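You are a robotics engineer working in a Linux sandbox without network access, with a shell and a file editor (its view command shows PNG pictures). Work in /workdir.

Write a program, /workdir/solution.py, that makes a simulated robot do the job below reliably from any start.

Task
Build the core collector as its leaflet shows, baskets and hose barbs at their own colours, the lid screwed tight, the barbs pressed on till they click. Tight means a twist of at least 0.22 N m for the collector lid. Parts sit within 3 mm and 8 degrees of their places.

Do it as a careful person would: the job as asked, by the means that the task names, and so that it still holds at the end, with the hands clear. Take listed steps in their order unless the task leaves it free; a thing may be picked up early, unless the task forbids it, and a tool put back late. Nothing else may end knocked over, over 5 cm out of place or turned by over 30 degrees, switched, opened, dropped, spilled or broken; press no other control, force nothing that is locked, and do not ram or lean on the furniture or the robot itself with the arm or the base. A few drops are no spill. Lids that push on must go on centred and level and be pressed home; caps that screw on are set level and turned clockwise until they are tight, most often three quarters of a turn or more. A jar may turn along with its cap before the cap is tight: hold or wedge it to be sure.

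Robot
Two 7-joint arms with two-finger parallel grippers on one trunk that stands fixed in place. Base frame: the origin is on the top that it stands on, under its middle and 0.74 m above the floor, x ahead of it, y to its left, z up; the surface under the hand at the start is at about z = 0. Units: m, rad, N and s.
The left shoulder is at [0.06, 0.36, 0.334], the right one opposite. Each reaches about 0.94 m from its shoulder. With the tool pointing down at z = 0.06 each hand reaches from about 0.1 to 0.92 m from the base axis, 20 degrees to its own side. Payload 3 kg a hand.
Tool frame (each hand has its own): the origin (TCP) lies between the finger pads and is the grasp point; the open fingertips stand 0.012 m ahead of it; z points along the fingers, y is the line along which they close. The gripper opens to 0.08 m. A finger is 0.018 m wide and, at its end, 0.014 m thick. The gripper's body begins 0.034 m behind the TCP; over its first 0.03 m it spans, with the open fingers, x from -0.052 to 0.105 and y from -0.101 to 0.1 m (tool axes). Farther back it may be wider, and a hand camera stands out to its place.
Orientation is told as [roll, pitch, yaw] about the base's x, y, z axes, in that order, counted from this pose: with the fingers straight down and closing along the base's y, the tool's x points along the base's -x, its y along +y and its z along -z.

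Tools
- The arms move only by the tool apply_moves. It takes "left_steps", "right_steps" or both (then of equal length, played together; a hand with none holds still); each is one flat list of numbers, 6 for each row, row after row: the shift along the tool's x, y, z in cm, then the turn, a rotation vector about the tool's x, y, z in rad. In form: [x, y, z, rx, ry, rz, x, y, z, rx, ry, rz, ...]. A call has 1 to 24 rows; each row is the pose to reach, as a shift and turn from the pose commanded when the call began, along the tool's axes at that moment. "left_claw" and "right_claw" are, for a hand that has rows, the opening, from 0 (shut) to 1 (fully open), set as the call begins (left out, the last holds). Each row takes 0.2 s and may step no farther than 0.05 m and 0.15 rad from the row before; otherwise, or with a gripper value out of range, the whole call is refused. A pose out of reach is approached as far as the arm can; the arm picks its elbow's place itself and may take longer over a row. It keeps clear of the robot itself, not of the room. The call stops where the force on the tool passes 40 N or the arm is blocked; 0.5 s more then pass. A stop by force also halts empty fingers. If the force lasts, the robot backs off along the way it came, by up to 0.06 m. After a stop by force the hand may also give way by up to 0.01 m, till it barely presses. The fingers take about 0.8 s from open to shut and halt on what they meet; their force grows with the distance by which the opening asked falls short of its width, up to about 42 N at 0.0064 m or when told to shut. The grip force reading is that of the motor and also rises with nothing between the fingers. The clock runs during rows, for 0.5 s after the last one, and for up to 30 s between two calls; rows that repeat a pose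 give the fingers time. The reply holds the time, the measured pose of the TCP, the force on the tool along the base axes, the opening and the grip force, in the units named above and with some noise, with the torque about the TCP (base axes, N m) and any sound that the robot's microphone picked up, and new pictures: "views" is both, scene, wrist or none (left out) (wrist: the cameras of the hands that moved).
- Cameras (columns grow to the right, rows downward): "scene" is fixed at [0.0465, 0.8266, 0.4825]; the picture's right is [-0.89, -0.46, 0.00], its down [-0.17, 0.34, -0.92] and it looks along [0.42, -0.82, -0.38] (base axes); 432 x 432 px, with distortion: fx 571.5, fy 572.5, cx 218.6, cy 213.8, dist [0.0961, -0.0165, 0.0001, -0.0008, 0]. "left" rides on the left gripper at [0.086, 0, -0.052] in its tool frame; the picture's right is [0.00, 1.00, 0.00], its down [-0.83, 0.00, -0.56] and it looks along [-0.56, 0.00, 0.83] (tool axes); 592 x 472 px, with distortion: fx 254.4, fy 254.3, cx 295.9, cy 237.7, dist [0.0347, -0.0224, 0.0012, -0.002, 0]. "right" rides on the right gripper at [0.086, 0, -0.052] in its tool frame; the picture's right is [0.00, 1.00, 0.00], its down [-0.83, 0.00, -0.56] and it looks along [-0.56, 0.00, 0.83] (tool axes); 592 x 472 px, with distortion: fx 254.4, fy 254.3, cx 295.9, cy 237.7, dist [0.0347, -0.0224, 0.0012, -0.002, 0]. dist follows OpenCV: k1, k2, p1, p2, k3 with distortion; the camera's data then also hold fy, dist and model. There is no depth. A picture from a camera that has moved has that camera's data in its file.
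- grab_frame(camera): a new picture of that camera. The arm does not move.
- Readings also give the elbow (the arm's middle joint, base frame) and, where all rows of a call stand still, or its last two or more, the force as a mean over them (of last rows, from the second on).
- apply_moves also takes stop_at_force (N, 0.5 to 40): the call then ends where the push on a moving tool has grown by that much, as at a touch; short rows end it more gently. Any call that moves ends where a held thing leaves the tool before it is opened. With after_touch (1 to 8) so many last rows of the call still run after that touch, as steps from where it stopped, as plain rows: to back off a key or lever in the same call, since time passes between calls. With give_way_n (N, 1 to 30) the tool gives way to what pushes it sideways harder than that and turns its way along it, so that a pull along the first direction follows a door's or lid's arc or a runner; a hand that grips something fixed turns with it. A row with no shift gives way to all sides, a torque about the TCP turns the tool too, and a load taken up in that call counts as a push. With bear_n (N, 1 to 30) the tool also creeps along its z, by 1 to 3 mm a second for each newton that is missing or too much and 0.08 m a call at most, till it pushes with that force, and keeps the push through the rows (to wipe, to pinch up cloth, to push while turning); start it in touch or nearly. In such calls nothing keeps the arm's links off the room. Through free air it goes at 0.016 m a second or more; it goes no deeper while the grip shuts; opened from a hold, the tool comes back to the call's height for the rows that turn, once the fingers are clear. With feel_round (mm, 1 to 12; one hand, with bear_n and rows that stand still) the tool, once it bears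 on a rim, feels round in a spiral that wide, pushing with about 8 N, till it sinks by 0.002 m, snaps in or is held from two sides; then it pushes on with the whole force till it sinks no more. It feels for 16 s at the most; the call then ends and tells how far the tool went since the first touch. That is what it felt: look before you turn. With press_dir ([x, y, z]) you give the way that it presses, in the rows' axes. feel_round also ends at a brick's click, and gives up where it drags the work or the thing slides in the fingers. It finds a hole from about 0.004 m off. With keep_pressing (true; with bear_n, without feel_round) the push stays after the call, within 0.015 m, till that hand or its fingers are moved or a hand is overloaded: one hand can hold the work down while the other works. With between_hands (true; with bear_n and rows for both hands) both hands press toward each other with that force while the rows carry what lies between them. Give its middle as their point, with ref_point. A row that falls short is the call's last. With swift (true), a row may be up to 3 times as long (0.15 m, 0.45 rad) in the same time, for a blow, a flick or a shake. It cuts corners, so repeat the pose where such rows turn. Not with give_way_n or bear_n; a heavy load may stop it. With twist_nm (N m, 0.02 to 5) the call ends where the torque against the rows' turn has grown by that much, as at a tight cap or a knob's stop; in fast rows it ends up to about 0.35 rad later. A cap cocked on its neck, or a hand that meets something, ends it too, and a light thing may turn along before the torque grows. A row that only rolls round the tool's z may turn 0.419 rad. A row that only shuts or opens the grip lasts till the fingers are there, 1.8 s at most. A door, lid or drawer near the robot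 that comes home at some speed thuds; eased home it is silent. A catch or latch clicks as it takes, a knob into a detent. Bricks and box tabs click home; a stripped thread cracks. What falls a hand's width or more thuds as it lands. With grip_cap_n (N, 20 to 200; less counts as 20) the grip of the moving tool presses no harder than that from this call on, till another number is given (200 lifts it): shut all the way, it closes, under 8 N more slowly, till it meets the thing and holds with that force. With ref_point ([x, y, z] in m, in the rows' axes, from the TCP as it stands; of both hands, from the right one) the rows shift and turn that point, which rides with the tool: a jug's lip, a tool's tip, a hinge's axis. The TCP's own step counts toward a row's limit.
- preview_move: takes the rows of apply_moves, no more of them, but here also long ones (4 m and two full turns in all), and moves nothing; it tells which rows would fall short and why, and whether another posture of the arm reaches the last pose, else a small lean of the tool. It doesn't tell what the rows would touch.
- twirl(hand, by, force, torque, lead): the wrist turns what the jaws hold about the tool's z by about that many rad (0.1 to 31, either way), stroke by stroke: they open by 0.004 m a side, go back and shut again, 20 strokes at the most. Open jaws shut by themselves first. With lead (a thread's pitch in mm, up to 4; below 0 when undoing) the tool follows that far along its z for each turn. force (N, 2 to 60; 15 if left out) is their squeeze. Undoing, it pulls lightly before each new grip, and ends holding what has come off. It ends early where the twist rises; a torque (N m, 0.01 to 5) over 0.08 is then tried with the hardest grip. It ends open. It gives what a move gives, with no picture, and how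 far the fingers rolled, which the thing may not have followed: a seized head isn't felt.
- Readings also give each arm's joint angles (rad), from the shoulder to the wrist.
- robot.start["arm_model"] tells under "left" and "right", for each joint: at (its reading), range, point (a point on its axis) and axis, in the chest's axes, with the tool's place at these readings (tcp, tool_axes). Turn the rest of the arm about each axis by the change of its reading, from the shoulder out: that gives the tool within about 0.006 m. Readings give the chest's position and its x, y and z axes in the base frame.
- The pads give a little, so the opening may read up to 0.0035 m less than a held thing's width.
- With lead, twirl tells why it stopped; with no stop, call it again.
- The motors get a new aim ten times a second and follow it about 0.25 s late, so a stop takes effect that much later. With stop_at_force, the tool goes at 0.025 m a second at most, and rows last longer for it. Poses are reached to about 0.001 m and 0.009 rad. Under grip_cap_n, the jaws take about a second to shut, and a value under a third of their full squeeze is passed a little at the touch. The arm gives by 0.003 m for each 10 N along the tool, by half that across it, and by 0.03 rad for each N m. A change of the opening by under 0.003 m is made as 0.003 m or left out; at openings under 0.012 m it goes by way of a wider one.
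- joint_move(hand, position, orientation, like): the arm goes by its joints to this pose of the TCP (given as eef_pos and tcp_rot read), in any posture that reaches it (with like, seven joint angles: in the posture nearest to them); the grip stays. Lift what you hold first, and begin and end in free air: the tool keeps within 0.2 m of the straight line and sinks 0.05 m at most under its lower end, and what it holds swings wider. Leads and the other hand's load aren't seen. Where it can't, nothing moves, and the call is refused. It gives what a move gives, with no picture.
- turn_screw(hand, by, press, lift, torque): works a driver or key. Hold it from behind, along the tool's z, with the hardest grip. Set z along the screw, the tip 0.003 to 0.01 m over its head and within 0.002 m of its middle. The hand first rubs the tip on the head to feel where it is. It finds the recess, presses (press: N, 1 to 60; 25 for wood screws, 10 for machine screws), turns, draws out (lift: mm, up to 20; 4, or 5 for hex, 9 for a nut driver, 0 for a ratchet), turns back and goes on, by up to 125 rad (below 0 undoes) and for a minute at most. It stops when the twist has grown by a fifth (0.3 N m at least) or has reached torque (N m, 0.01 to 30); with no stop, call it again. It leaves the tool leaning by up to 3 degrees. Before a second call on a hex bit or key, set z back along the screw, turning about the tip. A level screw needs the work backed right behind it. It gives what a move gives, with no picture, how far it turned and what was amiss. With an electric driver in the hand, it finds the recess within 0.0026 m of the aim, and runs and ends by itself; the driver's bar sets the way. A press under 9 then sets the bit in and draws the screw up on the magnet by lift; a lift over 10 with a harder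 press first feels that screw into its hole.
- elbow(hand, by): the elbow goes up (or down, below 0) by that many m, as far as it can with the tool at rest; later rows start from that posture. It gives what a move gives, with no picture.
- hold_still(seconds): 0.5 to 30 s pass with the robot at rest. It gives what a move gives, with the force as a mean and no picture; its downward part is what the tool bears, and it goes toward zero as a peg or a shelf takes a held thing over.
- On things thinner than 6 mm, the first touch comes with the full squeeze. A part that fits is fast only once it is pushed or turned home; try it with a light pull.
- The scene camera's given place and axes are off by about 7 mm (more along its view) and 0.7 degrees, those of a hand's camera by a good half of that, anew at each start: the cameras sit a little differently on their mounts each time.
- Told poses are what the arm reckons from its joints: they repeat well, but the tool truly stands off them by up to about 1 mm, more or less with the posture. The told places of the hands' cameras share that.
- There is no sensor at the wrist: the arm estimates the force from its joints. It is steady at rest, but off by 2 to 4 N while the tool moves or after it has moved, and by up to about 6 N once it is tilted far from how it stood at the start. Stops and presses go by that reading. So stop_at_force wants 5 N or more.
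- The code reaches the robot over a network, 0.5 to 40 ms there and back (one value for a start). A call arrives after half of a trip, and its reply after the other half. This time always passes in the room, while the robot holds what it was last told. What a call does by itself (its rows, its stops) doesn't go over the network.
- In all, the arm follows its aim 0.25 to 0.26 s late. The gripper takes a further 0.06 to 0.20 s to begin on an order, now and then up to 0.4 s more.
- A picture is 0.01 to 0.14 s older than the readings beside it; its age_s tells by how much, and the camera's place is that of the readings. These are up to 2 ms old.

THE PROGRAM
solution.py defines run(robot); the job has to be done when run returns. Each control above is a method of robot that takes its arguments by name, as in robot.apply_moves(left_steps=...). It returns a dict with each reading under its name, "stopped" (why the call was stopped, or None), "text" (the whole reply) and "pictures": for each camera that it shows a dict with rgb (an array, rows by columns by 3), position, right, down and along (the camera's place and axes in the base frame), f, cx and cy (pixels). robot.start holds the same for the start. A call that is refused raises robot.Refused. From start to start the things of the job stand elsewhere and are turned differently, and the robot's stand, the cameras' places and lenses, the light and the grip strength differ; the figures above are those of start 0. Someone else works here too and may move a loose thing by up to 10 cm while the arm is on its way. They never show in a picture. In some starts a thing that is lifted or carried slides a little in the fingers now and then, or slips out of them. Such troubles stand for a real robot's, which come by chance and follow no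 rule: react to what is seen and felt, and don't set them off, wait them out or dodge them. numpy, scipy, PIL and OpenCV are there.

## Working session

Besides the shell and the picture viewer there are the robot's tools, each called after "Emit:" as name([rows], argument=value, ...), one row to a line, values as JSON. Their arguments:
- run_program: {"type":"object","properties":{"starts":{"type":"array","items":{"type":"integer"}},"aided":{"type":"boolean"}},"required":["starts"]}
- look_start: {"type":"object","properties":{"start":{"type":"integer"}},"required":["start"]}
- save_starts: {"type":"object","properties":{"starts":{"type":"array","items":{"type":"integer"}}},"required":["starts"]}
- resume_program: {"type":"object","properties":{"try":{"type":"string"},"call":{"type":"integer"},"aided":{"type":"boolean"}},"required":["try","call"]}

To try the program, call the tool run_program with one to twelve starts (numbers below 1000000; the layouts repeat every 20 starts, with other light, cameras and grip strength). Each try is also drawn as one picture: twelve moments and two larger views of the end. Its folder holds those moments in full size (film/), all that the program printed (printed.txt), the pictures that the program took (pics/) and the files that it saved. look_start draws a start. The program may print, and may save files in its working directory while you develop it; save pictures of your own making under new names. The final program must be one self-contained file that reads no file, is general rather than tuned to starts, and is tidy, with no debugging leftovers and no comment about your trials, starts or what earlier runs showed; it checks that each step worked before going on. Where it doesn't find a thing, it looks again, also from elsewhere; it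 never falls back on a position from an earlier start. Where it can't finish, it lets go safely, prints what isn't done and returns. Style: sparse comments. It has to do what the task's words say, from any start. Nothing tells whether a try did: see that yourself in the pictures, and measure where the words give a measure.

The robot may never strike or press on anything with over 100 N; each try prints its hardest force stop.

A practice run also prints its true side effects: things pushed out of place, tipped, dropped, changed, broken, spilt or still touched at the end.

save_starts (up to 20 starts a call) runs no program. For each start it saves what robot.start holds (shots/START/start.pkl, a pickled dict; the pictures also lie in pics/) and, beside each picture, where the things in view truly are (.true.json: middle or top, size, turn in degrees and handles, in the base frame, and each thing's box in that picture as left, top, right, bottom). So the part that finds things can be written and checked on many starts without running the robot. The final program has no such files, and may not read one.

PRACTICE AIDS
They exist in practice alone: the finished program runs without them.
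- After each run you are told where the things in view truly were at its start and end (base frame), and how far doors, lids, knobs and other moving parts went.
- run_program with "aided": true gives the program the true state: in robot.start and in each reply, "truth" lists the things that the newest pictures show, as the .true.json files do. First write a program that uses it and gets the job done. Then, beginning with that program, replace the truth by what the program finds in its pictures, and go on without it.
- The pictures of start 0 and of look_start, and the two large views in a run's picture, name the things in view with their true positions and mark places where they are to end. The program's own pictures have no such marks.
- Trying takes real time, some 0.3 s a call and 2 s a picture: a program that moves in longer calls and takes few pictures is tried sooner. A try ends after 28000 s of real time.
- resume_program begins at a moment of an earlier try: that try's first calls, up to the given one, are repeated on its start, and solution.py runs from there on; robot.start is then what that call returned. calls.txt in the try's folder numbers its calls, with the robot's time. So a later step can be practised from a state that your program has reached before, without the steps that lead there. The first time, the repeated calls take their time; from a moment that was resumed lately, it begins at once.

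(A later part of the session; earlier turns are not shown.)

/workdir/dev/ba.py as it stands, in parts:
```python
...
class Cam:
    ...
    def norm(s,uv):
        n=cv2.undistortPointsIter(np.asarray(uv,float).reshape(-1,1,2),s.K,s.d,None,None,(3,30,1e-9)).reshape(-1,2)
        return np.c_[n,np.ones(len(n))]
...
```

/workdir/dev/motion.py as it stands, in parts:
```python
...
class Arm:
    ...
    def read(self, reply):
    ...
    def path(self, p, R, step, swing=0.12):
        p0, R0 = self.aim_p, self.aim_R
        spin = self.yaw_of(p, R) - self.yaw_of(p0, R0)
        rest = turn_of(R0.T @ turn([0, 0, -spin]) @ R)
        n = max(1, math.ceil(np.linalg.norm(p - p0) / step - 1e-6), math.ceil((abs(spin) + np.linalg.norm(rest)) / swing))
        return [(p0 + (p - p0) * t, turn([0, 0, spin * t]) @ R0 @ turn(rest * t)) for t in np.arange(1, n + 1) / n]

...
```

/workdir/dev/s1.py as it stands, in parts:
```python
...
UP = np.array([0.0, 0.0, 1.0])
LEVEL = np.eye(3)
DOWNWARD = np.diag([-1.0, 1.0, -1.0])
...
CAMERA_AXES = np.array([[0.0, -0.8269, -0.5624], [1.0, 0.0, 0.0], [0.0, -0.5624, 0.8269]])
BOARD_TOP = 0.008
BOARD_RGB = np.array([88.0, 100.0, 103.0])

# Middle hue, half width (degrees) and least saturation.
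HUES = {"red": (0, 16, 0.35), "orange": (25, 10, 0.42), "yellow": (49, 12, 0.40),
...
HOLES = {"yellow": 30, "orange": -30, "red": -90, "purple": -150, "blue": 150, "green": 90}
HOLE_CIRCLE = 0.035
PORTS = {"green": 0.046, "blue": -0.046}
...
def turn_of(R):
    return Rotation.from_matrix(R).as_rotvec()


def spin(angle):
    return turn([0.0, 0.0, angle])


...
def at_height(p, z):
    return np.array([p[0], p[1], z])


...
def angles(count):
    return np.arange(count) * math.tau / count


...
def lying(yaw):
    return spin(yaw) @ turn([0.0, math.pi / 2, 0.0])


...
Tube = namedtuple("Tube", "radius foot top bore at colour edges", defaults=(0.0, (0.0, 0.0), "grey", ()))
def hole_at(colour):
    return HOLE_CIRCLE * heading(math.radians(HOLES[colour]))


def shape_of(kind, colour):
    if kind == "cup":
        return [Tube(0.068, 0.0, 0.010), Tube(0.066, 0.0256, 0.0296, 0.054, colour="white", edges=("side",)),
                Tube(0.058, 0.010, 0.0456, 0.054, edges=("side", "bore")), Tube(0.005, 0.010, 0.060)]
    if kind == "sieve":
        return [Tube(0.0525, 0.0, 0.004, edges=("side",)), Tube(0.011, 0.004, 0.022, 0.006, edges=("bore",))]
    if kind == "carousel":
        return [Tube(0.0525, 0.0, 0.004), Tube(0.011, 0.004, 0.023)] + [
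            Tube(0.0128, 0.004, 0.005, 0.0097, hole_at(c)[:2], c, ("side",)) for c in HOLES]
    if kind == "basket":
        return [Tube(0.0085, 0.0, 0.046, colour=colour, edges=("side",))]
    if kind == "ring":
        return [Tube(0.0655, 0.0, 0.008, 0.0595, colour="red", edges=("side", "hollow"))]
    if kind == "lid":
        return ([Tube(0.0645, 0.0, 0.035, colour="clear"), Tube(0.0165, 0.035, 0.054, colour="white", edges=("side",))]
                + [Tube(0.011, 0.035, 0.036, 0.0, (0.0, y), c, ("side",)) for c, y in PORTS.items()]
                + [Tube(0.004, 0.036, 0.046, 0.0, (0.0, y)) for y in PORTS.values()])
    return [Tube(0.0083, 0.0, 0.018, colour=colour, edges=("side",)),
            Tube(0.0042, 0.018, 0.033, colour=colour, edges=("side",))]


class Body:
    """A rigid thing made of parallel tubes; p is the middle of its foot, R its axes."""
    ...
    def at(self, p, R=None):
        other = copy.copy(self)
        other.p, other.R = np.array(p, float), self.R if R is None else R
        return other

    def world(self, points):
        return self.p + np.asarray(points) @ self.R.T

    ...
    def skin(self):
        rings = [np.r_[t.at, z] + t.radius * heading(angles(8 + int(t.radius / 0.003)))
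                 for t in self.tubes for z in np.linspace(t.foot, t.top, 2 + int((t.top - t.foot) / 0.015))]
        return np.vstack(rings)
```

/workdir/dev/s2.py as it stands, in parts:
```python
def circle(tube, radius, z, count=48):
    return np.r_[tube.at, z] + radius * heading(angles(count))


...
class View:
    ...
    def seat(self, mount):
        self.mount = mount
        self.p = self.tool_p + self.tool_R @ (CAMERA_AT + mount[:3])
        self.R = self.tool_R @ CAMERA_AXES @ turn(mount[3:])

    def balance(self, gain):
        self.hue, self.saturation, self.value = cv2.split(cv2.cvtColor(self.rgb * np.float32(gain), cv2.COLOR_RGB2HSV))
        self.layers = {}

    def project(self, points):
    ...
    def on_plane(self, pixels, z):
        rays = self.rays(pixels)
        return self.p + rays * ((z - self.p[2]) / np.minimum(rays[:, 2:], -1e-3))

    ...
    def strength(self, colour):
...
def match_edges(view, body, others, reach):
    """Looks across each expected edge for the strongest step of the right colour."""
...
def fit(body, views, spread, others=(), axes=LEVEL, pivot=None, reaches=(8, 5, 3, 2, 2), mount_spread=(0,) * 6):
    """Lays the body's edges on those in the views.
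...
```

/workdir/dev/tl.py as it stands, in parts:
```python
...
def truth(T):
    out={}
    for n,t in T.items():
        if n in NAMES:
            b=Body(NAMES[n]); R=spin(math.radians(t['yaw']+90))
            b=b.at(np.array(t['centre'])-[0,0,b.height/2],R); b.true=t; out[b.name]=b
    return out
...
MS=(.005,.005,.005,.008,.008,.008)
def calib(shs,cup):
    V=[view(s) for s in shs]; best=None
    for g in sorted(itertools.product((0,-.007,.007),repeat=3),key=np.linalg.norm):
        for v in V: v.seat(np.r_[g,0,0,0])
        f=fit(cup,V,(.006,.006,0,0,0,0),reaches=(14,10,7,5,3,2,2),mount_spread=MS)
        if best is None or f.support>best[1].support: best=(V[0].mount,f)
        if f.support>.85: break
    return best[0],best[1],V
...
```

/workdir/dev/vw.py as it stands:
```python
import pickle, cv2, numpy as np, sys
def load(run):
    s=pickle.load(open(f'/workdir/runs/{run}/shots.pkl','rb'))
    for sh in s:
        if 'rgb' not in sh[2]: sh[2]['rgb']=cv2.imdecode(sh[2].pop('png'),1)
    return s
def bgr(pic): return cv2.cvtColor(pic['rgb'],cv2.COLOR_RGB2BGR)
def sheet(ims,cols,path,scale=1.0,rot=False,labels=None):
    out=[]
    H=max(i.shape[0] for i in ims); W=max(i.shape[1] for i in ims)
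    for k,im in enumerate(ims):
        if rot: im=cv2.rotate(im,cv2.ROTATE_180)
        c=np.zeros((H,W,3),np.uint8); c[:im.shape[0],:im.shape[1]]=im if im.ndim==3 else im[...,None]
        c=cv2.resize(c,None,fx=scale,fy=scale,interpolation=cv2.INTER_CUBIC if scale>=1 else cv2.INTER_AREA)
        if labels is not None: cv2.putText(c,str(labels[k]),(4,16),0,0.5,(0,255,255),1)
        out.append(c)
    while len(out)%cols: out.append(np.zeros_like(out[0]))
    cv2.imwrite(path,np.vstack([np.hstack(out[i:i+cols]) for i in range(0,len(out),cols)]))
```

```bash
cd /workdir/dev; python3 - <<'E'
import re
s=open('s1.py').read()
s=s.replace("HOLE_CIRCLE = 0.035","HOLE_CIRCLE = 0.036")
s=s.replace('''[Tube(0.0525, 0.0, 0.004, edges=("side",)), Tube(0.011, 0.004, 0.022, 0.006, edges=("bore",))]''','''[Tube(0.0523, 0.002, 0.0035, edges=("side",)), Tube(0.011, 0.0, 0.0215, 0.0064, edges=("bore",))]''')
s=s.replace('''[Tube(0.0525, 0.0, 0.004), Tube(0.011, 0.004, 0.023)] + [
            Tube(0.0128, 0.004, 0.005, 0.0097, hole_at(c)[:2], c, ("side",)) for c in HOLES]''','''[Tube(0.0525, 0.0, 0.0045), Tube(0.011, 0.0045, 0.023)] + [
            Tube(0.0134, 0.0045, 0.0048, 0.0097, hole_at(c)[:2], c, ("side",)) for c in HOLES]''')
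s=s.replace("Tube(0.0085, 0.0, 0.046, colour","Tube(0.0084, 0.0015, 0.0457, colour")
s=s.replace("Tube(0.0655, 0.0, 0.008, 0.0595,","Tube(0.0654, 0.0005, 0.008, 0.0589,")
s=s.replace('''[Tube(0.0645, 0.0, 0.035, colour="clear"), Tube(0.0165, 0.035, 0.054,''','''[Tube(0.0645, 0.0, 0.0346, colour="clear"), Tube(0.0165, 0.0346, 0.0535,''')
s=s.replace("Tube(0.011, 0.035, 0.036, 0.0, (0.0, y)","Tube(0.0113, 0.0346, 0.035, 0.0, (0.0, y)").replace("Tube(0.004, 0.036, 0.046","Tube(0.004, 0.035, 0.046")
s=s.replace("Tube(0.0083, 0.0, 0.018,","Tube(0.0086, 0.0, 0.0168,").replace("Tube(0.0042, 0.018, 0.033,","Tube(0.0042, 0.0168, 0.032,")
open('s1.py','w').write(s)
t=open('tl.py').read()
t=t.replace("-[0,0,b.height/2],R)","-[0,0,{'sieve':.022,'basket':.046,'lid':.054,'barb':.033}.get(b.kind,b.height)/2],R)")
open('tl.py','w').write(t)
E
python3 - <<'E'
import sys; sys.path.insert(0,'/workdir/dev')
from tl import *
for k in (0,1,2,5,10,13):
    st=pickle.load(open(f'/workdir/shots/{k}/start.pkl','rb'))
    for s in('left','right'):
        p=st['pictures'][s]; R=Rotation.from_euler('xyz',st[s+'_tcp_rot']).as_matrix()@DOWNWARD
        print(k,s,(R.T@(np.array(p['position'])-st[s+'_eef_pos']))*1e3,turn_of(CAMERA_AXES.T@R.T@np.array([p['right'],p['down'],p['along']]).T)*1e3,p['f'],p['rgb'].shape,st['chest position'])
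print(st.keys(), st['pictures']['left'].keys(), st['arm_model']['right']['range'])
E
grep -h ">" /workdir/runs/0{06,10,11,12}_start3/log.txt | sed 's/[0-9.]\+/N/g' | tr '|' '\n' | sed 's/^ *>* *//; s/ *$//' | sort | uniq -c | sort -rn | head -20
```

```text
0 left [ 86.1    0.76 -51.8 ] [ 0.   -0.94 -1.03] 254.4 (472, 592, 3) [-0.0, 0.0001, 0.3341]
0 right [ 85.5    1.13 -52.7 ] [-1.94  0.45 -0.87] 254.4 (472, 592, 3) [-0.0, 0.0001, 0.3341]
1 left [ 87.4  -0.4 -51.9] [-0.14  0.27  0.56] 254.4 (472, 592, 3) [0.0001, 0.0001, 0.3341]
1 right [ 87.9  -0.3 -52.6] [ 0.   -0.22  1.08] 254.4 (472, 592, 3) [0.0001, 0.0001, 0.3341]
2 left [ 87.3   0.  -51.8] [0.58 0.7  1.75] 254.4 (472, 592, 3) [-0.0, 0.0001, 0.3339]
2 right [ 87.8   0.  -52.5] [-0.53  0.79  1.88] 254.4 (472, 592, 3) [-0.0, 0.0001, 0.3339]
5 left [ 87.3  -0.4 -51.5] [0.94 0.82 0.15] 254.4 (472, 592, 3) [-0.0001, -0.0001, 0.3339]
5 right [ 88.5   -0.32 -52.88] [1.84 0.34 0.81] 254.4 (472, 592, 3) [-0.0001, -0.0001, 0.3339]
10 left [ 87.4   0.4 -51.7] [0.72 1.64 0.95] 254.4 (472, 592, 3) [-0.0001, 0.0001, 0.334]
10 right [ 88.2    0.79 -52.58] [2.22 1.29 1.62] 254.4 (472, 592, 3) [-0.0001, 0.0001, 0.334]
13 left [ 87.2  -0.8 -51.5] [1.55 0.27 0.89] 254.4 (472, 592, 3) [-0.0, -0.0001, 0.334]
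13 right [ 88.   -1.  -52.9] [ 1.3   0.11 -0.08] 254.4 (472, 592, 3) [-0.0, -0.0001, 0.334]
dict_keys(['stopped', 'text', 't', 'left_eef_pos', 'left_tcp_rot', 'left_ft_force', 'left_moment', 'left_width', 'left_grasp_force', 'left_joint angles', 'left_elbow', 'right_eef_pos', 'right_tcp_rot', 'right_ft_force', 'right_moment', 'right_width', 'right_grasp_force', 'right_joint angles', 'right_elbow', 'chest position', 'chest axes', 'pictures', 'arm_model']) dict_keys(['position', 'right', 'down', 'along', 'f', 'cx', 'cy', 'fy', 'dist', 'model', 'age_s', 'rgb']) [[-2.86234, 2.86234], [-1.72788, 1.72788], [-2.86234, 2.86234], [0.10472, 3.03687], [-2.86234, 2.86234], [-0.57596, 3.12414], [-3.64774, 2.07694]]
    214 right joints allow a turn about the tool's z of: [N, -N]
    171 stops so far: N, the hardest at N N
     14 stopped in row N (right hand): the force on the tool changed by as much as was asked; the commanded pose now lies on the row's line, as far along as the tool got
      5 right hand out of reach, approached as far as the arm can: row N (row N: the arm is stretched; short by N m and N rad)
      5 left joints allow a turn about the tool's z of: [N, -N]
      3 the right wrist leant on something, up to N N
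      2 heard: snap
      1 stopped in row N (right hand): the torque grew by the amount asked; the commanded pose is now the measured one
      1 stopped in row N (right hand): the force on the tool passed its limit at N N (the readings are from after the stop); the commanded pose is now the measured one
      1 stopped in row N (right hand): the arm was blocked (hand on something outside); the commanded pose is now the measured one
      1 right hand out of reach, approached as far as the arm can: row N (row N: joint N at its end (N is at the shoulder); short by N m and N rad)
```

```bash
cd /workdir/dev; python3 - <<'E'
from tl import *
for run,ids in (('005_start0',range(6)),('005_start13',range(6)),('006_start3',(0,1,2,4,8,11,17,20,26,29,35))):
    S=load(run)
    for i in ids:
        sh=S[i]; p=sh[2]; s=sh[1]; st=sh[3]
        R=Rotation.from_euler('xyz',st[s+'_tcp_rot']).as_matrix()@DOWNWARD
        d=R.T@(np.array(p['position'])-st[s+'_eef_pos'])
        print(run,i,s,d*1e3,turn_of(CAMERA_AXES.T@R.T@np.array([p['right'],p['down'],p['along']]).T)*1e3,st[s+'_eef_pos'],st[s+'_tcp_rot'],p['position'],p.get('age_s'))
E
```

```text
005_start0 0 right [ 85.45   1.05 -53.16] [ 0.18 -0.    0.82] [0.4, -0.2002, 0.3107] [-0.004, 0.295, -0.002] [ 0.33 -0.2   0.39] 0.066
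005_start0 1 left [ 85.8    0.93 -51.83] [-0.83 -0.37 -0.71] [0.3997, 0.2003, 0.3105] [-0.002, 0.302, 0.002] [0.33 0.2  0.39] 0.098
005_start0 2 right [ 85.39   1.34 -52.88] [-0.05  0.36  0.53] [0.2893, -0.003, 0.1399] [-0.004, -0.002, -0.157] [0.21 0.01 0.19] 0.077
005_start0 3 right [ 84.71  -0.59 -52.51] [ 1.07 -1.28 -0.74] [0.2739, 0.0189, 0.1401] [-0.004, 0.001, 1.34] [ 0.25 -0.06  0.19] 0.094
005_start0 4 right [ 86.88  -1.14 -52.78] [ 2.34 -0.6  -0.8 ] [0.2505, 0.0059, 0.1397] [0.002, -0.002, 2.843] [ 0.33 -0.02  0.19] 0.088
005_start0 5 right [ 85.58   0.19 -53.13] [-0.05 -1.14  0.91] [0.2701, 0.0002, 0.1503] [-0.003, 0.499, 1.044] [ 0.24 -0.04  0.24] 0.084
005_start13 0 left [ 87.2   -0.72 -51.11] [0.94 1.7  1.95] [0.4001, 0.2005, 0.31] [-0.005, 0.3, -0.001] [0.33 0.2  0.38] 0.044
005_start13 1 right [ 88.22  -1.07 -52.22] [1.37 0.69 1.44] [0.3999, -0.1999, 0.3099] [-0.005, 0.302, -0.003] [ 0.33 -0.2   0.39] 0.029
005_start13 2 right [ 87.52  -1.41 -52.68] [2.   0.37 0.53] [0.2887, -0.1062, 0.1402] [0.0, -0.002, -0.309] [ 0.2  -0.08  0.19] 0.045
005_start13 3 right [ 88.31   1.02 -52.83] [0.13 1.96 0.98] [0.2779, -0.0811, 0.1397] [-0.002, 0.002, 1.194] [ 0.24 -0.16  0.19] 0.044
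005_start13 4 right [ 85.52   1.94 -52.95] [-1.6   0.1  -0.76] [0.2522, -0.0913, 0.1396] [0.002, 0.004, 2.691] [ 0.33 -0.13  0.19] 0.033
005_start13 5 right [ 88.49   0.69 -51.65] [ 0.51  0.79 -0.08] [0.2701, -0.1, 0.1496] [0.002, 0.499, 0.89] [ 0.24 -0.14  0.24] 0.037
006_start3 0 left [ 87.25  -0.67 -51.17] [-2.23  0.68  1.14] [0.4004, 0.1998, 0.31] [-0.002, 0.299, 0.002] [0.33 0.2  0.38] 0.044
006_start3 1 right [ 88.    -0.37 -52.02] [-1.42  0.83  1.93] [0.4, -0.2, 0.3104] [-0.005, 0.3, -0.003] [ 0.33 -0.2   0.39] 0.03
006_start3 2 right [ 87.36   1.42 -52.84] [-1.29 -1.53  0.67] [0.2591, 0.1781, 0.1296] [0.0, 0.003, 1.22] [0.23 0.1  0.18] 0.051
006_start3 4 right [ 87.3    1.48 -53.04] [-1.37 -2.85 -0.82] [0.2597, 0.1784, 0.0566] [0.002, 0.003, 1.218] [0.23 0.1  0.11] 0.043
006_start3 8 right [ 87.81   1.49 -52.57] [-1.38 -1.63  0.16] [0.27, 0.0002, 0.0949] [0.002, -0.002, 1.044] [ 0.22 -0.08  0.15] 0.025
006_start3 11 right [ 87.27   1.51 -52.45] [-1.77 -1.88 -0.58] [0.4155, 0.2141, 0.1295] [0.002, 0.004, 1.316] [0.39 0.13 0.18] 0.048
006_start3 17 right [ 87.99   0.71 -52.95] [-2.42 -0.1  -0.47] [0.2698, -0.0001, 0.0946] [-0.002, 0.004, 0.71] [ 0.2  -0.06  0.15] 0.048
006_start3 20 right [ 86.65   1.92 -52.86] [-0.96 -2.68  0.26] [0.4334, -0.1051, 0.131] [-0.007, 0.003, 1.573] [ 0.43 -0.19  0.18] 0.055
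006_start3 26 right [ 85.72   1.61 -52.57] [ 0.81 -2.47 -0.96] [0.2992, 0.0173, 0.095] [-0.002, -0.002, 2.094] [ 0.34 -0.06  0.15] 0.052
006_start3 29 right [ 86.81   1.81 -52.66] [-1.47 -2.13  0.74] [0.3902, 0.0993, 0.1302] [-0.002, 0.004, 1.571] [0.39 0.01 0.18] 0.041
006_start3 35 right [ 87.84   1.43 -52.68] [-0.81 -2.53  0.29] [0.2994, -0.017, 0.095] [-0.005, -0.002, 1.049] [ 0.25 -0.09  0.15] 0.035
```

```bash
cd /workdir/dev; cat > s3.py <<'E'


CELL = 0.002
GRID = np.stack(np.meshgrid(np.arange(0.05, 0.65, CELL), np.arange(-0.62, 0.62, CELL), [0.0], indexing="ij"), -1)[:, :, 0]


def from_above(view, image, z):
    """The image laid out on the grid at height z, and where the camera sees it."""
    pixels = view.project(GRID + z * UP).astype(np.float32)
    return cv2.remap(image, pixels, None, cv2.INTER_LINEAR), cv2.remap(view.open, pixels, None, cv2.INTER_NEAREST) > 0


def on_grid(image, points):
    cells = (np.asarray(points)[..., :2].reshape(-1, 2) - GRID[0, 0, :2]) / CELL
    return map_coordinates(image, cells.T, order=1, mode="nearest").reshape(np.shape(points)[:-1])


def disc(radius):
    return cv2.getStructuringElement(cv2.MORPH_ELLIPSE, (2 * round(radius / CELL) + 1,) * 2)


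def white_balance(view):
    """Gains that bring the board, which fills the middle of the work place, to its own colour."""
    colours, seen = from_above(view, view.rgb, BOARD_TOP)
    middle = (abs(GRID[..., 0] - 0.33) < 0.12) & (abs(GRID[..., 1]) < 0.18)
    return BOARD_RGB / np.median(colours[seen & middle], 0)


class Ground:
    """The board with its low rack, and the room to leave for the leaflet and the bins behind it."""

    def __init__(self, views):
        dark = np.zeros(GRID.shape[:2], np.uint8)
        for view in views:
            (hue, saturation, value), seen = zip(*(from_above(view, c, BOARD_TOP) for c in (view.hue, view.saturation, view.value)))
            dark |= seen[0] & (value[2 - 2 + 0] * 0 + 1 > 0) & False
        self.views = views
E
cat > t4.py <<'E'
from tl import *
ims=[]
for k in (0,2,4,8,10,11,13,15,17,18):
    s=load(f'005_start{k}'); V=[view(x) for x in s[:2]]
    acc=[];
    for v in V:
        g=white_balance(v); v.balance(g)
        c,seen=from_above(v,v.rgb*np.float32(g),BOARD_TOP)
        acc.append((c,seen))
    dark=np.zeros(GRID.shape[:2],np.uint8)
    for c,seen in acc:
        r=np.log(np.maximum(c,1)/BOARD_RGB)
        dark|=seen&(abs(r.mean(-1))<.35)&(np.ptp(r,axis=-1)<.2)
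    im=np.where(acc[0][1][...,None],acc[0][0],acc[1][0]); im=np.clip(im,0,255).astype(np.uint8)[...,::-1].copy()
    im[dark>0,2]=200
    ims.append(im)
sheet(ims,2,'/workdir/v/a.png',rot=True)
E
python3 t4.py
```

```text
(no output)
```

View /workdir/v/a.png

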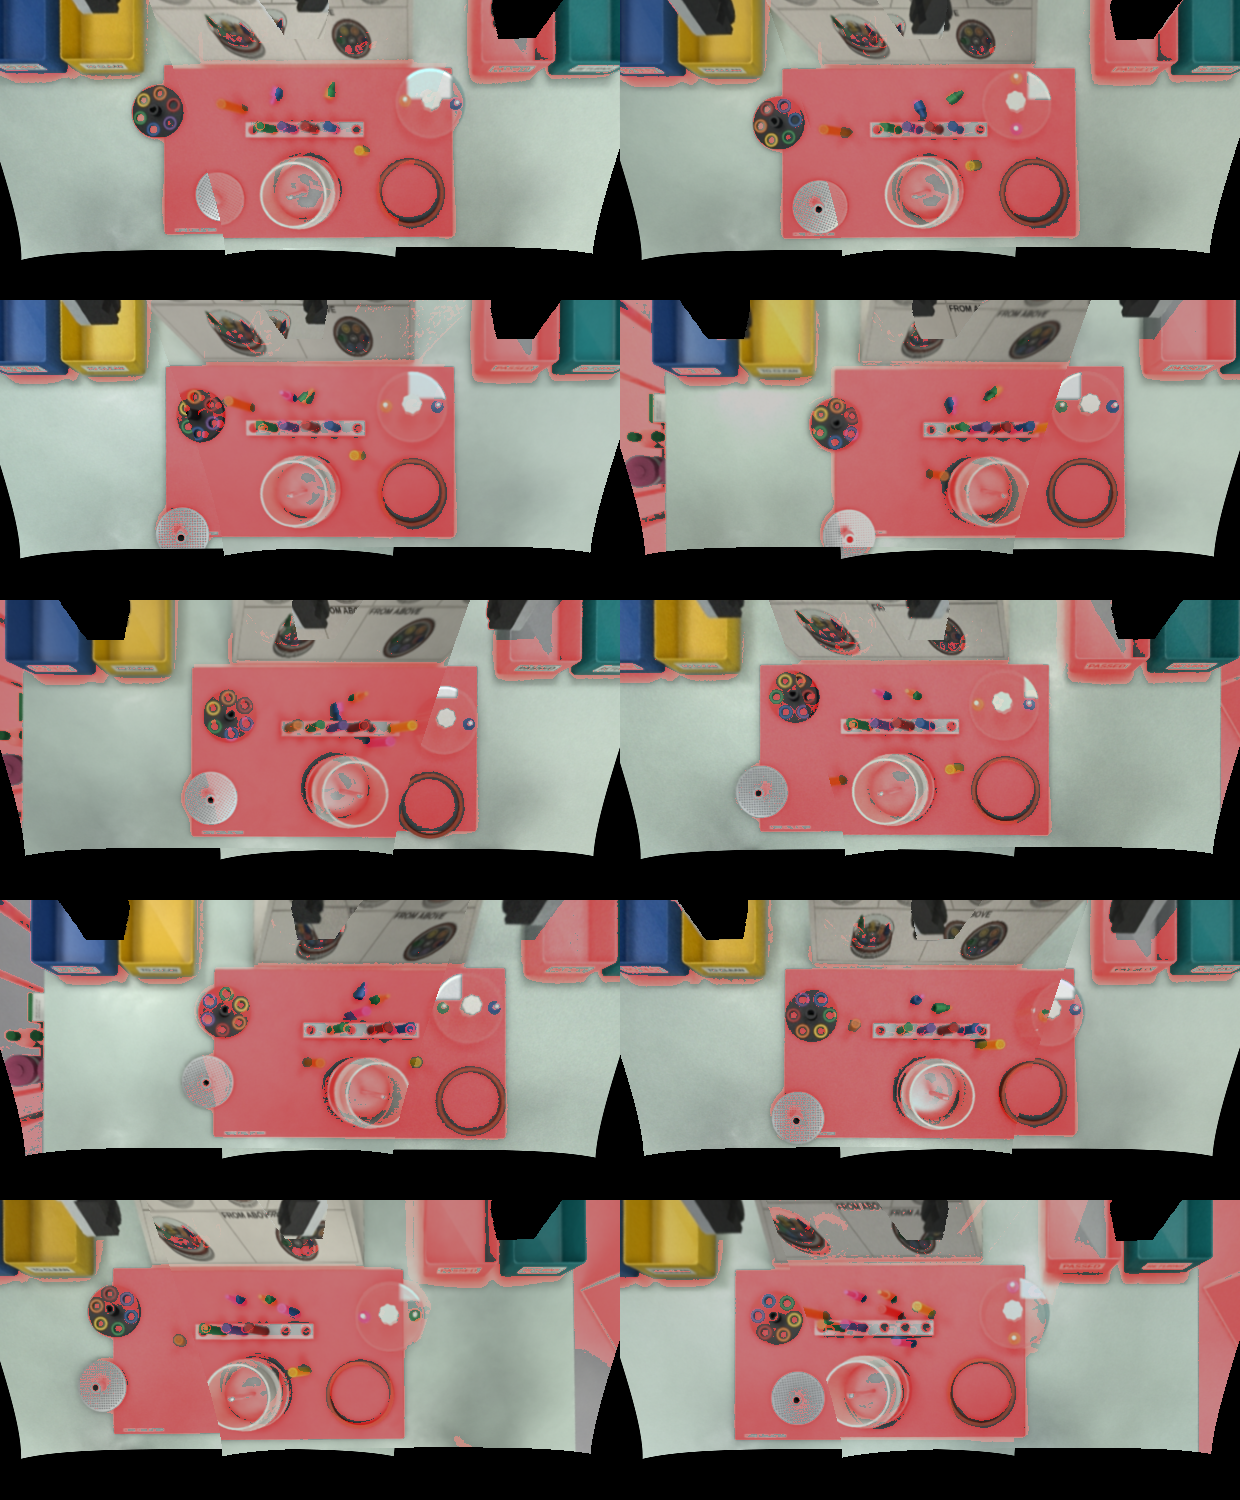

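```bash
cd /workdir/dev; cat > s3.py <<'E'


CELL = 0.002
GRID = np.stack(np.meshgrid(np.arange(0.03, 0.65, CELL), np.arange(-0.62, 0.62, CELL), [0.0], indexing="ij"), -1)[:, :, 0]


def from_above(view, image, z):
    """The image laid out on the grid at height z, and where the camera sees it."""
    if z not in view.maps:
        view.maps[z] = view.project(GRID + z * UP).astype(np.float32)
    return cv2.remap(image, view.maps[z], None, cv2.INTER_LINEAR), cv2.remap(view.open, view.maps[z], None, cv2.INTER_NEAREST) > 0


def peaks(heat, count, spacing):
    heat = heat.copy()
    for _ in range(count):
        cell = np.unravel_index(np.argmax(heat), heat.shape)
        yield cell
        cv2.circle(heat, (int(cell[1]), int(cell[0])), round(spacing / CELL), -1.0, -1)


def white_balance(view):
    """Gains that bring the board, which fills the middle of the work place, to its own colour."""
    colours, seen = from_above(view, view.rgb, BOARD_TOP)
    middle = (abs(GRID[..., 0] - 0.33) < 0.12) & (abs(GRID[..., 1]) < 0.18)
    return BOARD_RGB / np.median(colours[seen & middle], 0)


class Ground:
    """The board, the low rack on it, and the room to leave for the leaflet and the bins behind it."""

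    def __init__(self, views, bodies):
        dark, narrow = np.zeros((2, *GRID.shape[:2]), np.uint8)
        for view in views:
            colours, seen = from_above(view, view.rgb * view.gain, BOARD_TOP)
            ratio = np.log(np.maximum(colours, 1) / BOARD_RGB)
            dark |= seen & (abs(ratio.mean(-1)) < 0.35) & (np.ptp(ratio, axis=-1) < 0.2)
            white, seen = from_above(view, view.strength("white"), RACK_TOP)
            narrow |= seen & (cv2.morphologyEx(white, cv2.MORPH_TOPHAT, np.ones((23, 23))) > 35)
        share = cv2.blur(np.float32(dark), tuple(np.int32(BOARD_SIZE[::-1] / CELL).tolist()), borderType=cv2.BORDER_CONSTANT)
        self.middle = GRID[next(peaks(share, 1, 0))]
        narrow &= self.inside(GRID) > 0.02
        for body in bodies:
            if body.radius > 0.03:
                narrow &= np.linalg.norm((GRID - body.p)[..., :2], axis=-1) > body.radius + 0.012
        narrow = cv2.morphologyEx(cv2.morphologyEx(narrow, cv2.MORPH_CLOSE, np.ones((9, 9))), cv2.MORPH_OPEN, np.ones((5, 5)))
        self.to_rack = CELL * np.minimum(cv2.distanceTransform(1 - narrow, cv2.DIST_L2, 5), 1000)

    def inside(self, points):
        return np.min(BOARD_SIZE / 2 - abs(points - self.middle)[..., :2], -1)

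    def height(self, points):
        return np.where(self.inside(points) > 0, BOARD_TOP, 0.0)

    def behind(self, points):
        x, y, z = np.moveaxis(points - self.middle, -1, 0)
        x, y = x - BOARD_SIZE[0] / 2, abs(y)
        leaflet = np.maximum((0.008 - x) * math.cos(0.52) + z * math.sin(0.52), y - 0.22)
        bins = np.maximum.reduce([-0.02 - x, 0.32 - y, z - 0.06])
        return np.minimum(leaflet, bins)

    def distance(self, points):
        cells = (points[..., :2] - GRID[0, 0, :2]) / CELL
        rack = map_coordinates(self.to_rack, np.moveaxis(cells, -1, 0), order=1, mode="nearest")
        return np.minimum(np.hypot(rack, np.maximum(points[..., 2] - RACK_TOP, 0)), self.behind(points))


def circle_votes(view, tube, edge, z):
    """How well each cell would do as the middle of this edge, from 0 to 1."""
    layer, seen = from_above(view, view.strength(tube.colour), z)
    layer = cv2.GaussianBlur(layer, (0, 0), 0.8)
    slope = cv2.Sobel(layer, -1, 0, 1, scale=-1 / 8) + 1j * cv2.Sobel(layer, -1, 1, 0, scale=-1 / 8)
    slope = seen * slope / np.hypot(abs(slope), 4.0)
    radius = (tube.bore if edge != "side" else tube.radius) / CELL
    steps = np.arange(-int(radius) - 3, int(radius) + 4)
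    spokes = steps[:, None] + 1j * steps
    weight = np.exp(-0.5 * (abs(spokes) - radius) ** 2)
    spokes = spokes / np.maximum(abs(spokes), 1) * (1 if edge == "side" else -1)
    if tube.colour == "grey":
        slope, spokes = slope ** 2, spokes ** 2
    stamp = spokes * weight / weight.sum()
    return sum(cv2.filter2D(np.float32(part(slope)), -1, np.float32(part(stamp))) for part in (np.real, np.imag))


def round_guesses(body, view, floor):
    """Likely level poses of a wide part, from the circles on it."""
    votes = [(t, circle_votes(view, t, edge, round(floor + t.top, 3))) for t in body.tubes for edge in t.edges]
    yaws = angles(36) if body.kind in ("carousel", "lid") else [0.0]
    heat = np.array([sum(np.roll(v, np.int32(np.round(-spin(yaw)[:2, :2] @ t.at / CELL)), (0, 1)) for t, v in votes)
                     for yaw in yaws])
    return [body.at(at_height(GRID[cell], floor), spin(yaws[np.argmax(heat[:, cell[0], cell[1]])]))
            for cell in peaks(heat.max(0), 3, 0.03)]


def cover(view, body, mask):
    """The share of the body's outline that the mask fills, less the share of a band round it."""
    hulls = [view.project(body.world(np.vstack([circle(t, t.radius, z, 12) for z in (t.foot, t.top)]))) for t in body.tubes]
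    band = max(2, round(0.004 * view.focal[0] / np.linalg.norm(body.middle - view.p)))
    low = np.maximum(np.vstack(hulls).min(0).astype(int) - band, 0)
    high = np.maximum(np.vstack(hulls).max(0).astype(int) + band + 2, 0)
    window = np.s_[low[1]:high[1], low[0]:high[0]]
    drawn = np.zeros_like(view.open[window])
    if drawn.size == 0:
        return 0.0
    for hull in hulls:
        cv2.fillConvexPoly(drawn, cv2.convexHull(np.int32((hull - low) * 16)), 1, shift=4)
    around = cv2.dilate(drawn, np.ones((2 * band + 1,) * 2)) > drawn
    return mask[window][drawn > 0].sum() / max(drawn.sum(), 1) - mask[window][around].sum() / max(around.sum(), 1)


def slim_guesses(body, view, floors, allowed):
    """Likely standing or lying poses of a basket or a barb, from the patches of its colour."""
    mask = view.mask(body.colour)
    count, labels, stats, centres = cv2.connectedComponentsWithStats(np.uint8(mask))
    guesses = []
    for patch in range(1, count):
        distance = np.linalg.norm(view.on_plane(centres[patch], 0.02)[0] - view.p)
        area = stats[patch, cv2.CC_STAT_AREA] * (distance / view.focal[0]) ** 2
        if not 0.8e-4 < area < 40e-4:
            continue
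        spots = [centres[patch]]
        if area > 2.2 * body.radius * body.height:
            pixels = np.argwhere(labels == patch)[:, ::-1]
            spread, ways = np.linalg.eigh(np.cov(pixels.T))
            spots += [centres[patch] + k * ways[:, 1] * math.sqrt(spread[1]) for k in (-1, 1)]
        along = body.height * (0.5 if body.kind == "basket" else 0.4)
        for floor, R in itertools.product(floors, [LEVEL] + [lying(a) for a in angles(16)]):
            for p in view.on_plane(spots, floor + (along if R is LEVEL else body.radius)):
                guess = body.at(p - along * R[:, 2], R)
                if allowed(guess, floor):
                    guesses.append((cover(view, guess, mask), patch, guess))
    guesses.sort(key=lambda g: -g[0])
    kinds = {}
    for score, patch, guess in guesses:
        if score > 0.25:
            kinds.setdefault((patch, guess.R is LEVEL), []).append(guess)
    return [guess for alike in list(kinds.values())[:5] for guess in alike[:2]]


def refit(body, views, others, slack=0.004):
    """Fits a resting part anew, letting it move only in the ways that its support allows."""
    reaches = (14, 9, 6, 4, 2, 2) if slack > 0.003 else (7, 4, 3, 2, 2)
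    spin_slack = 0.12 if body.kind in ("carousel", "lid") else 0.0
    if body.kind == "cup":
        return fit(body, views, (slack, slack, 0, 0, 0, 0), others, reaches=reaches)
    if body.tilt > 1.0:
        return fit(body, views, (slack, slack, 0.0007, 0.02, 0.02, 0.25), others, reaches=reaches)
    if body.radius < 0.03:
        return fit(body, views, (slack, slack, 0.0005, 0.01, 0.01, 0), others, reaches=reaches)
    return fit(body, views, (slack, slack, 0.002, 0.04, 0.04, spin_slack), others, reaches=reaches)


def overlap(body, others):
    core = body.world(np.outer([0.25, 0.5, 0.75], UP) * body.height) if body.radius < 0.03 else body.world(body.skin())
    return any(other.distance(core).min() < (0.003 if body.radius < 0.03 else -0.004) for other in others)


def search(name, views, others, ground=None, hints=()):
    """The best fit of the named part anywhere in the views, or None."""
    body = Body(name)
    others = [b for b in others if b.name != name]

    def allowed(guess, floor):
        return (abs(floor - ground.height(guess.middle)) < 0.001 and ground.behind(guess.middle) > 0
                and not overlap(guess, others))

    guesses = list(hints)
    for view in views:
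        if body.radius > 0.03:
            guesses += round_guesses(body, view, BOARD_TOP)
        else:
            guesses += slim_guesses(body, view, (0.0, BOARD_TOP), allowed)
    best, best_score = None, 0.0
    for guess in guesses:
        found = refit(guess, views, others, 0.006)
        score = found.support * min(1.0, found.seen * len(views) / 0.5)
        if body.radius < 0.03:
            score = (score + max(cover(v, found.body, v.mask(body.colour)) for v in views)) / 2
        if score > best_score and not overlap(found.body, others):
            best, best_score = found, score
    return best, best_score
E
python3 - <<'E'
s=open('/workdir/dev/s1.py').read()
s=s.replace("BOARD_TOP = 0.008\n","BOARD_TOP = 0.008\nRACK_TOP = 0.017\nBOARD_SIZE = np.array([0.34, 0.58])\n")
open('/workdir/dev/s1.py','w').write(s)
s=open('/workdir/dev/s2.py').read()
s=s.replace("        self.mount = mount\n","        self.mount, self.maps = mount, {}\n")
s=s.replace("""        self.hue, self.saturation, self.value = cv2.split(cv2.cvtColor(self.rgb * np.float32(gain), cv2.COLOR_RGB2HSV))
        self.layers = {}""","""        self.gain, self.layers = np.float32(gain), {}
        self.hue, self.saturation, self.value = cv2.split(cv2.cvtColor(self.rgb * self.gain, cv2.COLOR_RGB2HSV))""")
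open('/workdir/dev/s2.py','w').write(s)
E
cat > t5.py <<'E'
from tl import *
ORDER=['cup','sieve','carousel','lid','ring']+[c+' basket' for c in HOLES]+['green barb','blue barb']
ims=[]
for k in (0,2,3,4,8,10,11,13,15,17,18):
    s=load(f'005_start{k}'); T=truth(s[-1][4]); V=[view(x) for x in s[:2]]
    for v in V: v.balance(white_balance(v))
    line=f'{k}: '
    for v in V:
        f,sc=search('cup',[v],[]); line+=f'cup {(f.body.p-T["cup"].p)[:2]*1e3} {sc:.2f} '
    # stand-in for calibration: the right arm by its cup views, the left by the true parts
    R=[v for v,x in zip(V,s) if x[1]=='right'][0]; L=[v for v,x in zip(V,s) if x[1]=='left'][0]
    m,f,_=calib(s[2:6],T['cup']); R.seat(m)
    from scipy.optimize import least_squares
    for reach in (10,6,4,2):
        ms=[(b,q) for b in T.values() if b.true['tilt']==0 for q in match_edges(L,b,[o for o in T.values() if o is not b],reach)]
        def res(x):
            L.seat(x); return np.r_[np.concatenate([np.sum((L.project(b.world(q.points))-q.pixels)*q.normals,1)[q.found] for b,q in ms]),x/np.array(MS)]
        L.seat(least_squares(res,L.mount,loss='cauchy',f_scale=reach/4,x_scale=.005).x)
    pickle.dump((L.mount,R.mount),open(f'/workdir/v/m{k}.pkl','wb'))
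    t0=time.time(); W={}; G=None
    for n in ORDER:
        if n=='yellow basket': G=Ground(V,W.values()); line+=f'board {(G.middle-T["cup"].p)[:2]*1e3} '
        f,sc=search(n,V,W.values(),G)
        if f is None: line+=f'{n} NONE! '; continue
        W[n]=f.body; tc=np.array(T[n].true['centre']); e=np.linalg.norm((f.body.middle-tc)[:2])*1e3
        dt=math.degrees(f.body.tilt)-T[n].true['tilt']
        line+=f'{n[0]}{n.split()[-1][:3]} {e:.1f}/{dt:.0f}/{sc:.2f}'+('!!! ' if e>4 or abs(dt)>10 else ' ')
    print(line,f't{time.time()-t0:.1f}')
    c,seen=from_above(R,R.rgb,.017); c=c.astype(np.uint8)[...,::-1].copy(); c[G.to_rack==0]=(0,0,255); c[abs(G.inside(GRID))<.001]=(255,0,0); ims.append(c[30:280,100:520])
sheet(ims,4,'/workdir/v/a.png',rot=True)
E
python3 t5.py
```

```text
0: cup [-2.26  4.5 ] 0.97 cup [ 6.91 -0.7 ] 0.93 ccup 0.4/0/0.95 ssie 0.6/2/0.99 ccar 0.8/-1/1.00 llid 0.8/1/0.72 rrin 0.2/0/0.99 board [76.  0.] ybas 0.2/0/0.97 obas 0.9/0/0.95 rbas 0.7/1/0.83 pbas 0.2/1/0.81 bbas 0.4/0/0.81 gbas 0.1/1/0.79 gbar 0.3/0/0.82 bbar 0.6/0/0.85  t6.2
2: cup [-1.24 -3.66] 0.97 cup [-2.24  3.14] 0.94 ccup 0.2/0/0.95 ssie 0.2/1/1.00 ccar 0.6/-1/1.00 llid 1.0/2/0.85 rrin 0.7/1/0.98 board [76.  0.] ybas 0.4/0/0.96 obas 0.3/0/0.95 rbas 0.2/0/0.81 pbas 0.4/1/0.85 bbas 0.3/1/0.78 gbas 0.6/1/0.82 gbar 1.2/-1/0.82 bbar 1.2/-0/0.80  t6.0
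3: cup [ 0.62 -1.36] 0.76 cup [3.78 0.2 ] 0.98 ccup 0.2/0/0.97 ssie 0.4/1/1.00 ccar 0.5/1/1.00 llid 1.5/5/0.74 rrin 0.2/0/0.99 board [76.  0.] ybas 0.5/0/0.95 obas 0.3/0/0.81 rbas 0.1/0/0.82 pbas 0.4/1/0.85 bbas 0.4/0/0.84 gbas 0.7/1/0.81 gbar 0.4/1/0.88 bbar 0.6/1/0.80  t6.0
4: cup [-0.36  3.61] 0.90 cup [-0.76 -6.92] 0.71 ccup 0.4/0/0.97 ssie 0.8/0/1.00 ccar 0.9/1/0.95 llid 1.7/4/0.74 rrin 0.6/1/1.00 board [78.  0.] ybas 0.4/0/0.97 obas 1.4/0/0.94 rbas 1.0/0/0.84 pbas 1.3/0/0.89 bbas 1.1/1/0.81 gbas 1.4/0/0.81 gbar 0.5/-1/0.87 bbar 0.8/1/0.79  t6.2
8: cup [-0.05  1.41] 0.54 cup [-1.85  2.62] 0.52 ccup 0.8/0/0.92 ssie 0.4/1/0.99 ccar 0.4/0/0.96 llid 2.2/1/0.91 rrin 2.0/1/1.00 board [76.  2.] ybas 0.4/0/0.78 obas 0.4/0/0.95 rbas 0.9/1/0.83 pbas 0.9/0/0.79 bbas 0.4/2/0.71 gbas 1.2/1/0.77 gbar 0.8/0/0.77 bbar 1.4/-0/0.76  t6.5
10: cup [-0.41 -6.28] 0.95 cup [9.17 0.53] 0.63 ccup 0.5/0/0.94 ssie 0.4/1/1.00 ccar 0.5/0/0.97 llid 1.5/3/0.86 rrin 1.0/1/1.00 board [76.  2.] ybas 0.4/0/0.86 obas 0.5/1/0.82 rbas 0.4/0/0.81 pbas 0.8/0/0.78 bbas 0.4/0/0.85 gbas 624.2/90/0.80!!! gbar 0.9/1/0.77 bbar 1.4/-0/0.87  t6.2
11: cup [3.7  3.87] 0.99 cup [10.5   5.06] 0.67 ccup 0.9/0/0.92 ssie 0.7/0/0.98 ccar 0.6/1/0.93 llid 0.4/1/0.88 rrin 0.7/0/0.96 board [76.  0.] ybas 0.6/0/0.94 obas 1.2/1/0.86 rbas 1.1/1/0.82 pbas 1.4/1/0.82 bbas 1.1/0/0.77 gbas 1.6/1/0.81 gbar 1.0/0/0.80 bbar 1.3/1/0.80  t5.6
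13: cup [-1.77  2.45] 0.73 cup [-1.84 -0.25] 0.77 ccup 1.0/0/0.90 ssie 0.1/-1/0.85 ccar 0.5/1/0.98 llid 0.4/2/0.80 rrin 1.2/1/1.00 board [76.  0.] ybas 1.0/1/0.97 obas 0.4/0/0.95 rbas 0.8/0/0.83 pbas 0.3/1/0.96 bbas 1.7/1/0.68 gbas 1.1/1/0.77 gbar 0.3/0/0.86 bbar 2.1/1/0.81  t6.3
15: cup [-3.77  2.05] 0.96 cup [ 0.82 -3.5 ] 0.60 ccup 0.1/0/0.96 ssie 0.6/8/0.81 ccar 0.4/1/0.96 llid 0.9/4/0.83 rrin 0.3/1/1.00 board [76.  0.] ybas 0.2/1/0.96 obas 0.4/0/0.93 rbas 0.2/0/0.83 pbas 0.8/1/0.86 bbas 0.8/0/0.83 gbas 1.1/1/0.80 gbar 0.5/0/0.78 bbar 0.2/1/0.70  t6.1
17: cup [-5.89  3.32] 0.85 cup [ 6.57 10.16] 0.65 ccup 0.0/0/0.93 ssie 153.1/-5/0.95!!! ccar 345.6/2/0.15!!! llid 0.4/0/0.92 rrin 0.2/0/0.94 board [76.  0.] ybas 0.1/0/0.97 obas 0.4/0/0.94 red basket NONE! pbas 0.4/1/0.75 bbas 110.3/0/0.48!!! gbas 0.6/1/0.82 gbar 0.8/0/0.84 bbar 133.2/90/0.28!!!  t4.7
18: cup [0.14 3.28] 0.57 cup [-5.52 -1.87] 0.92 ccup 0.1/0/0.95 ssie 0.3/0/1.00 ccar 1.5/2/0.99 llid 0.6/2/0.77 rrin 0.1/0/0.98 board [76. -2.] ybas 0.1/0/0.94 obas 0.0/0/0.85 rbas 0.1/0/0.93 pbas 0.6/0/0.82 bbas 0.6/1/0.80 gbas 0.7/1/0.68 gbar 0.1/1/0.78 bbar 0.3/1/0.78  t5.4
```

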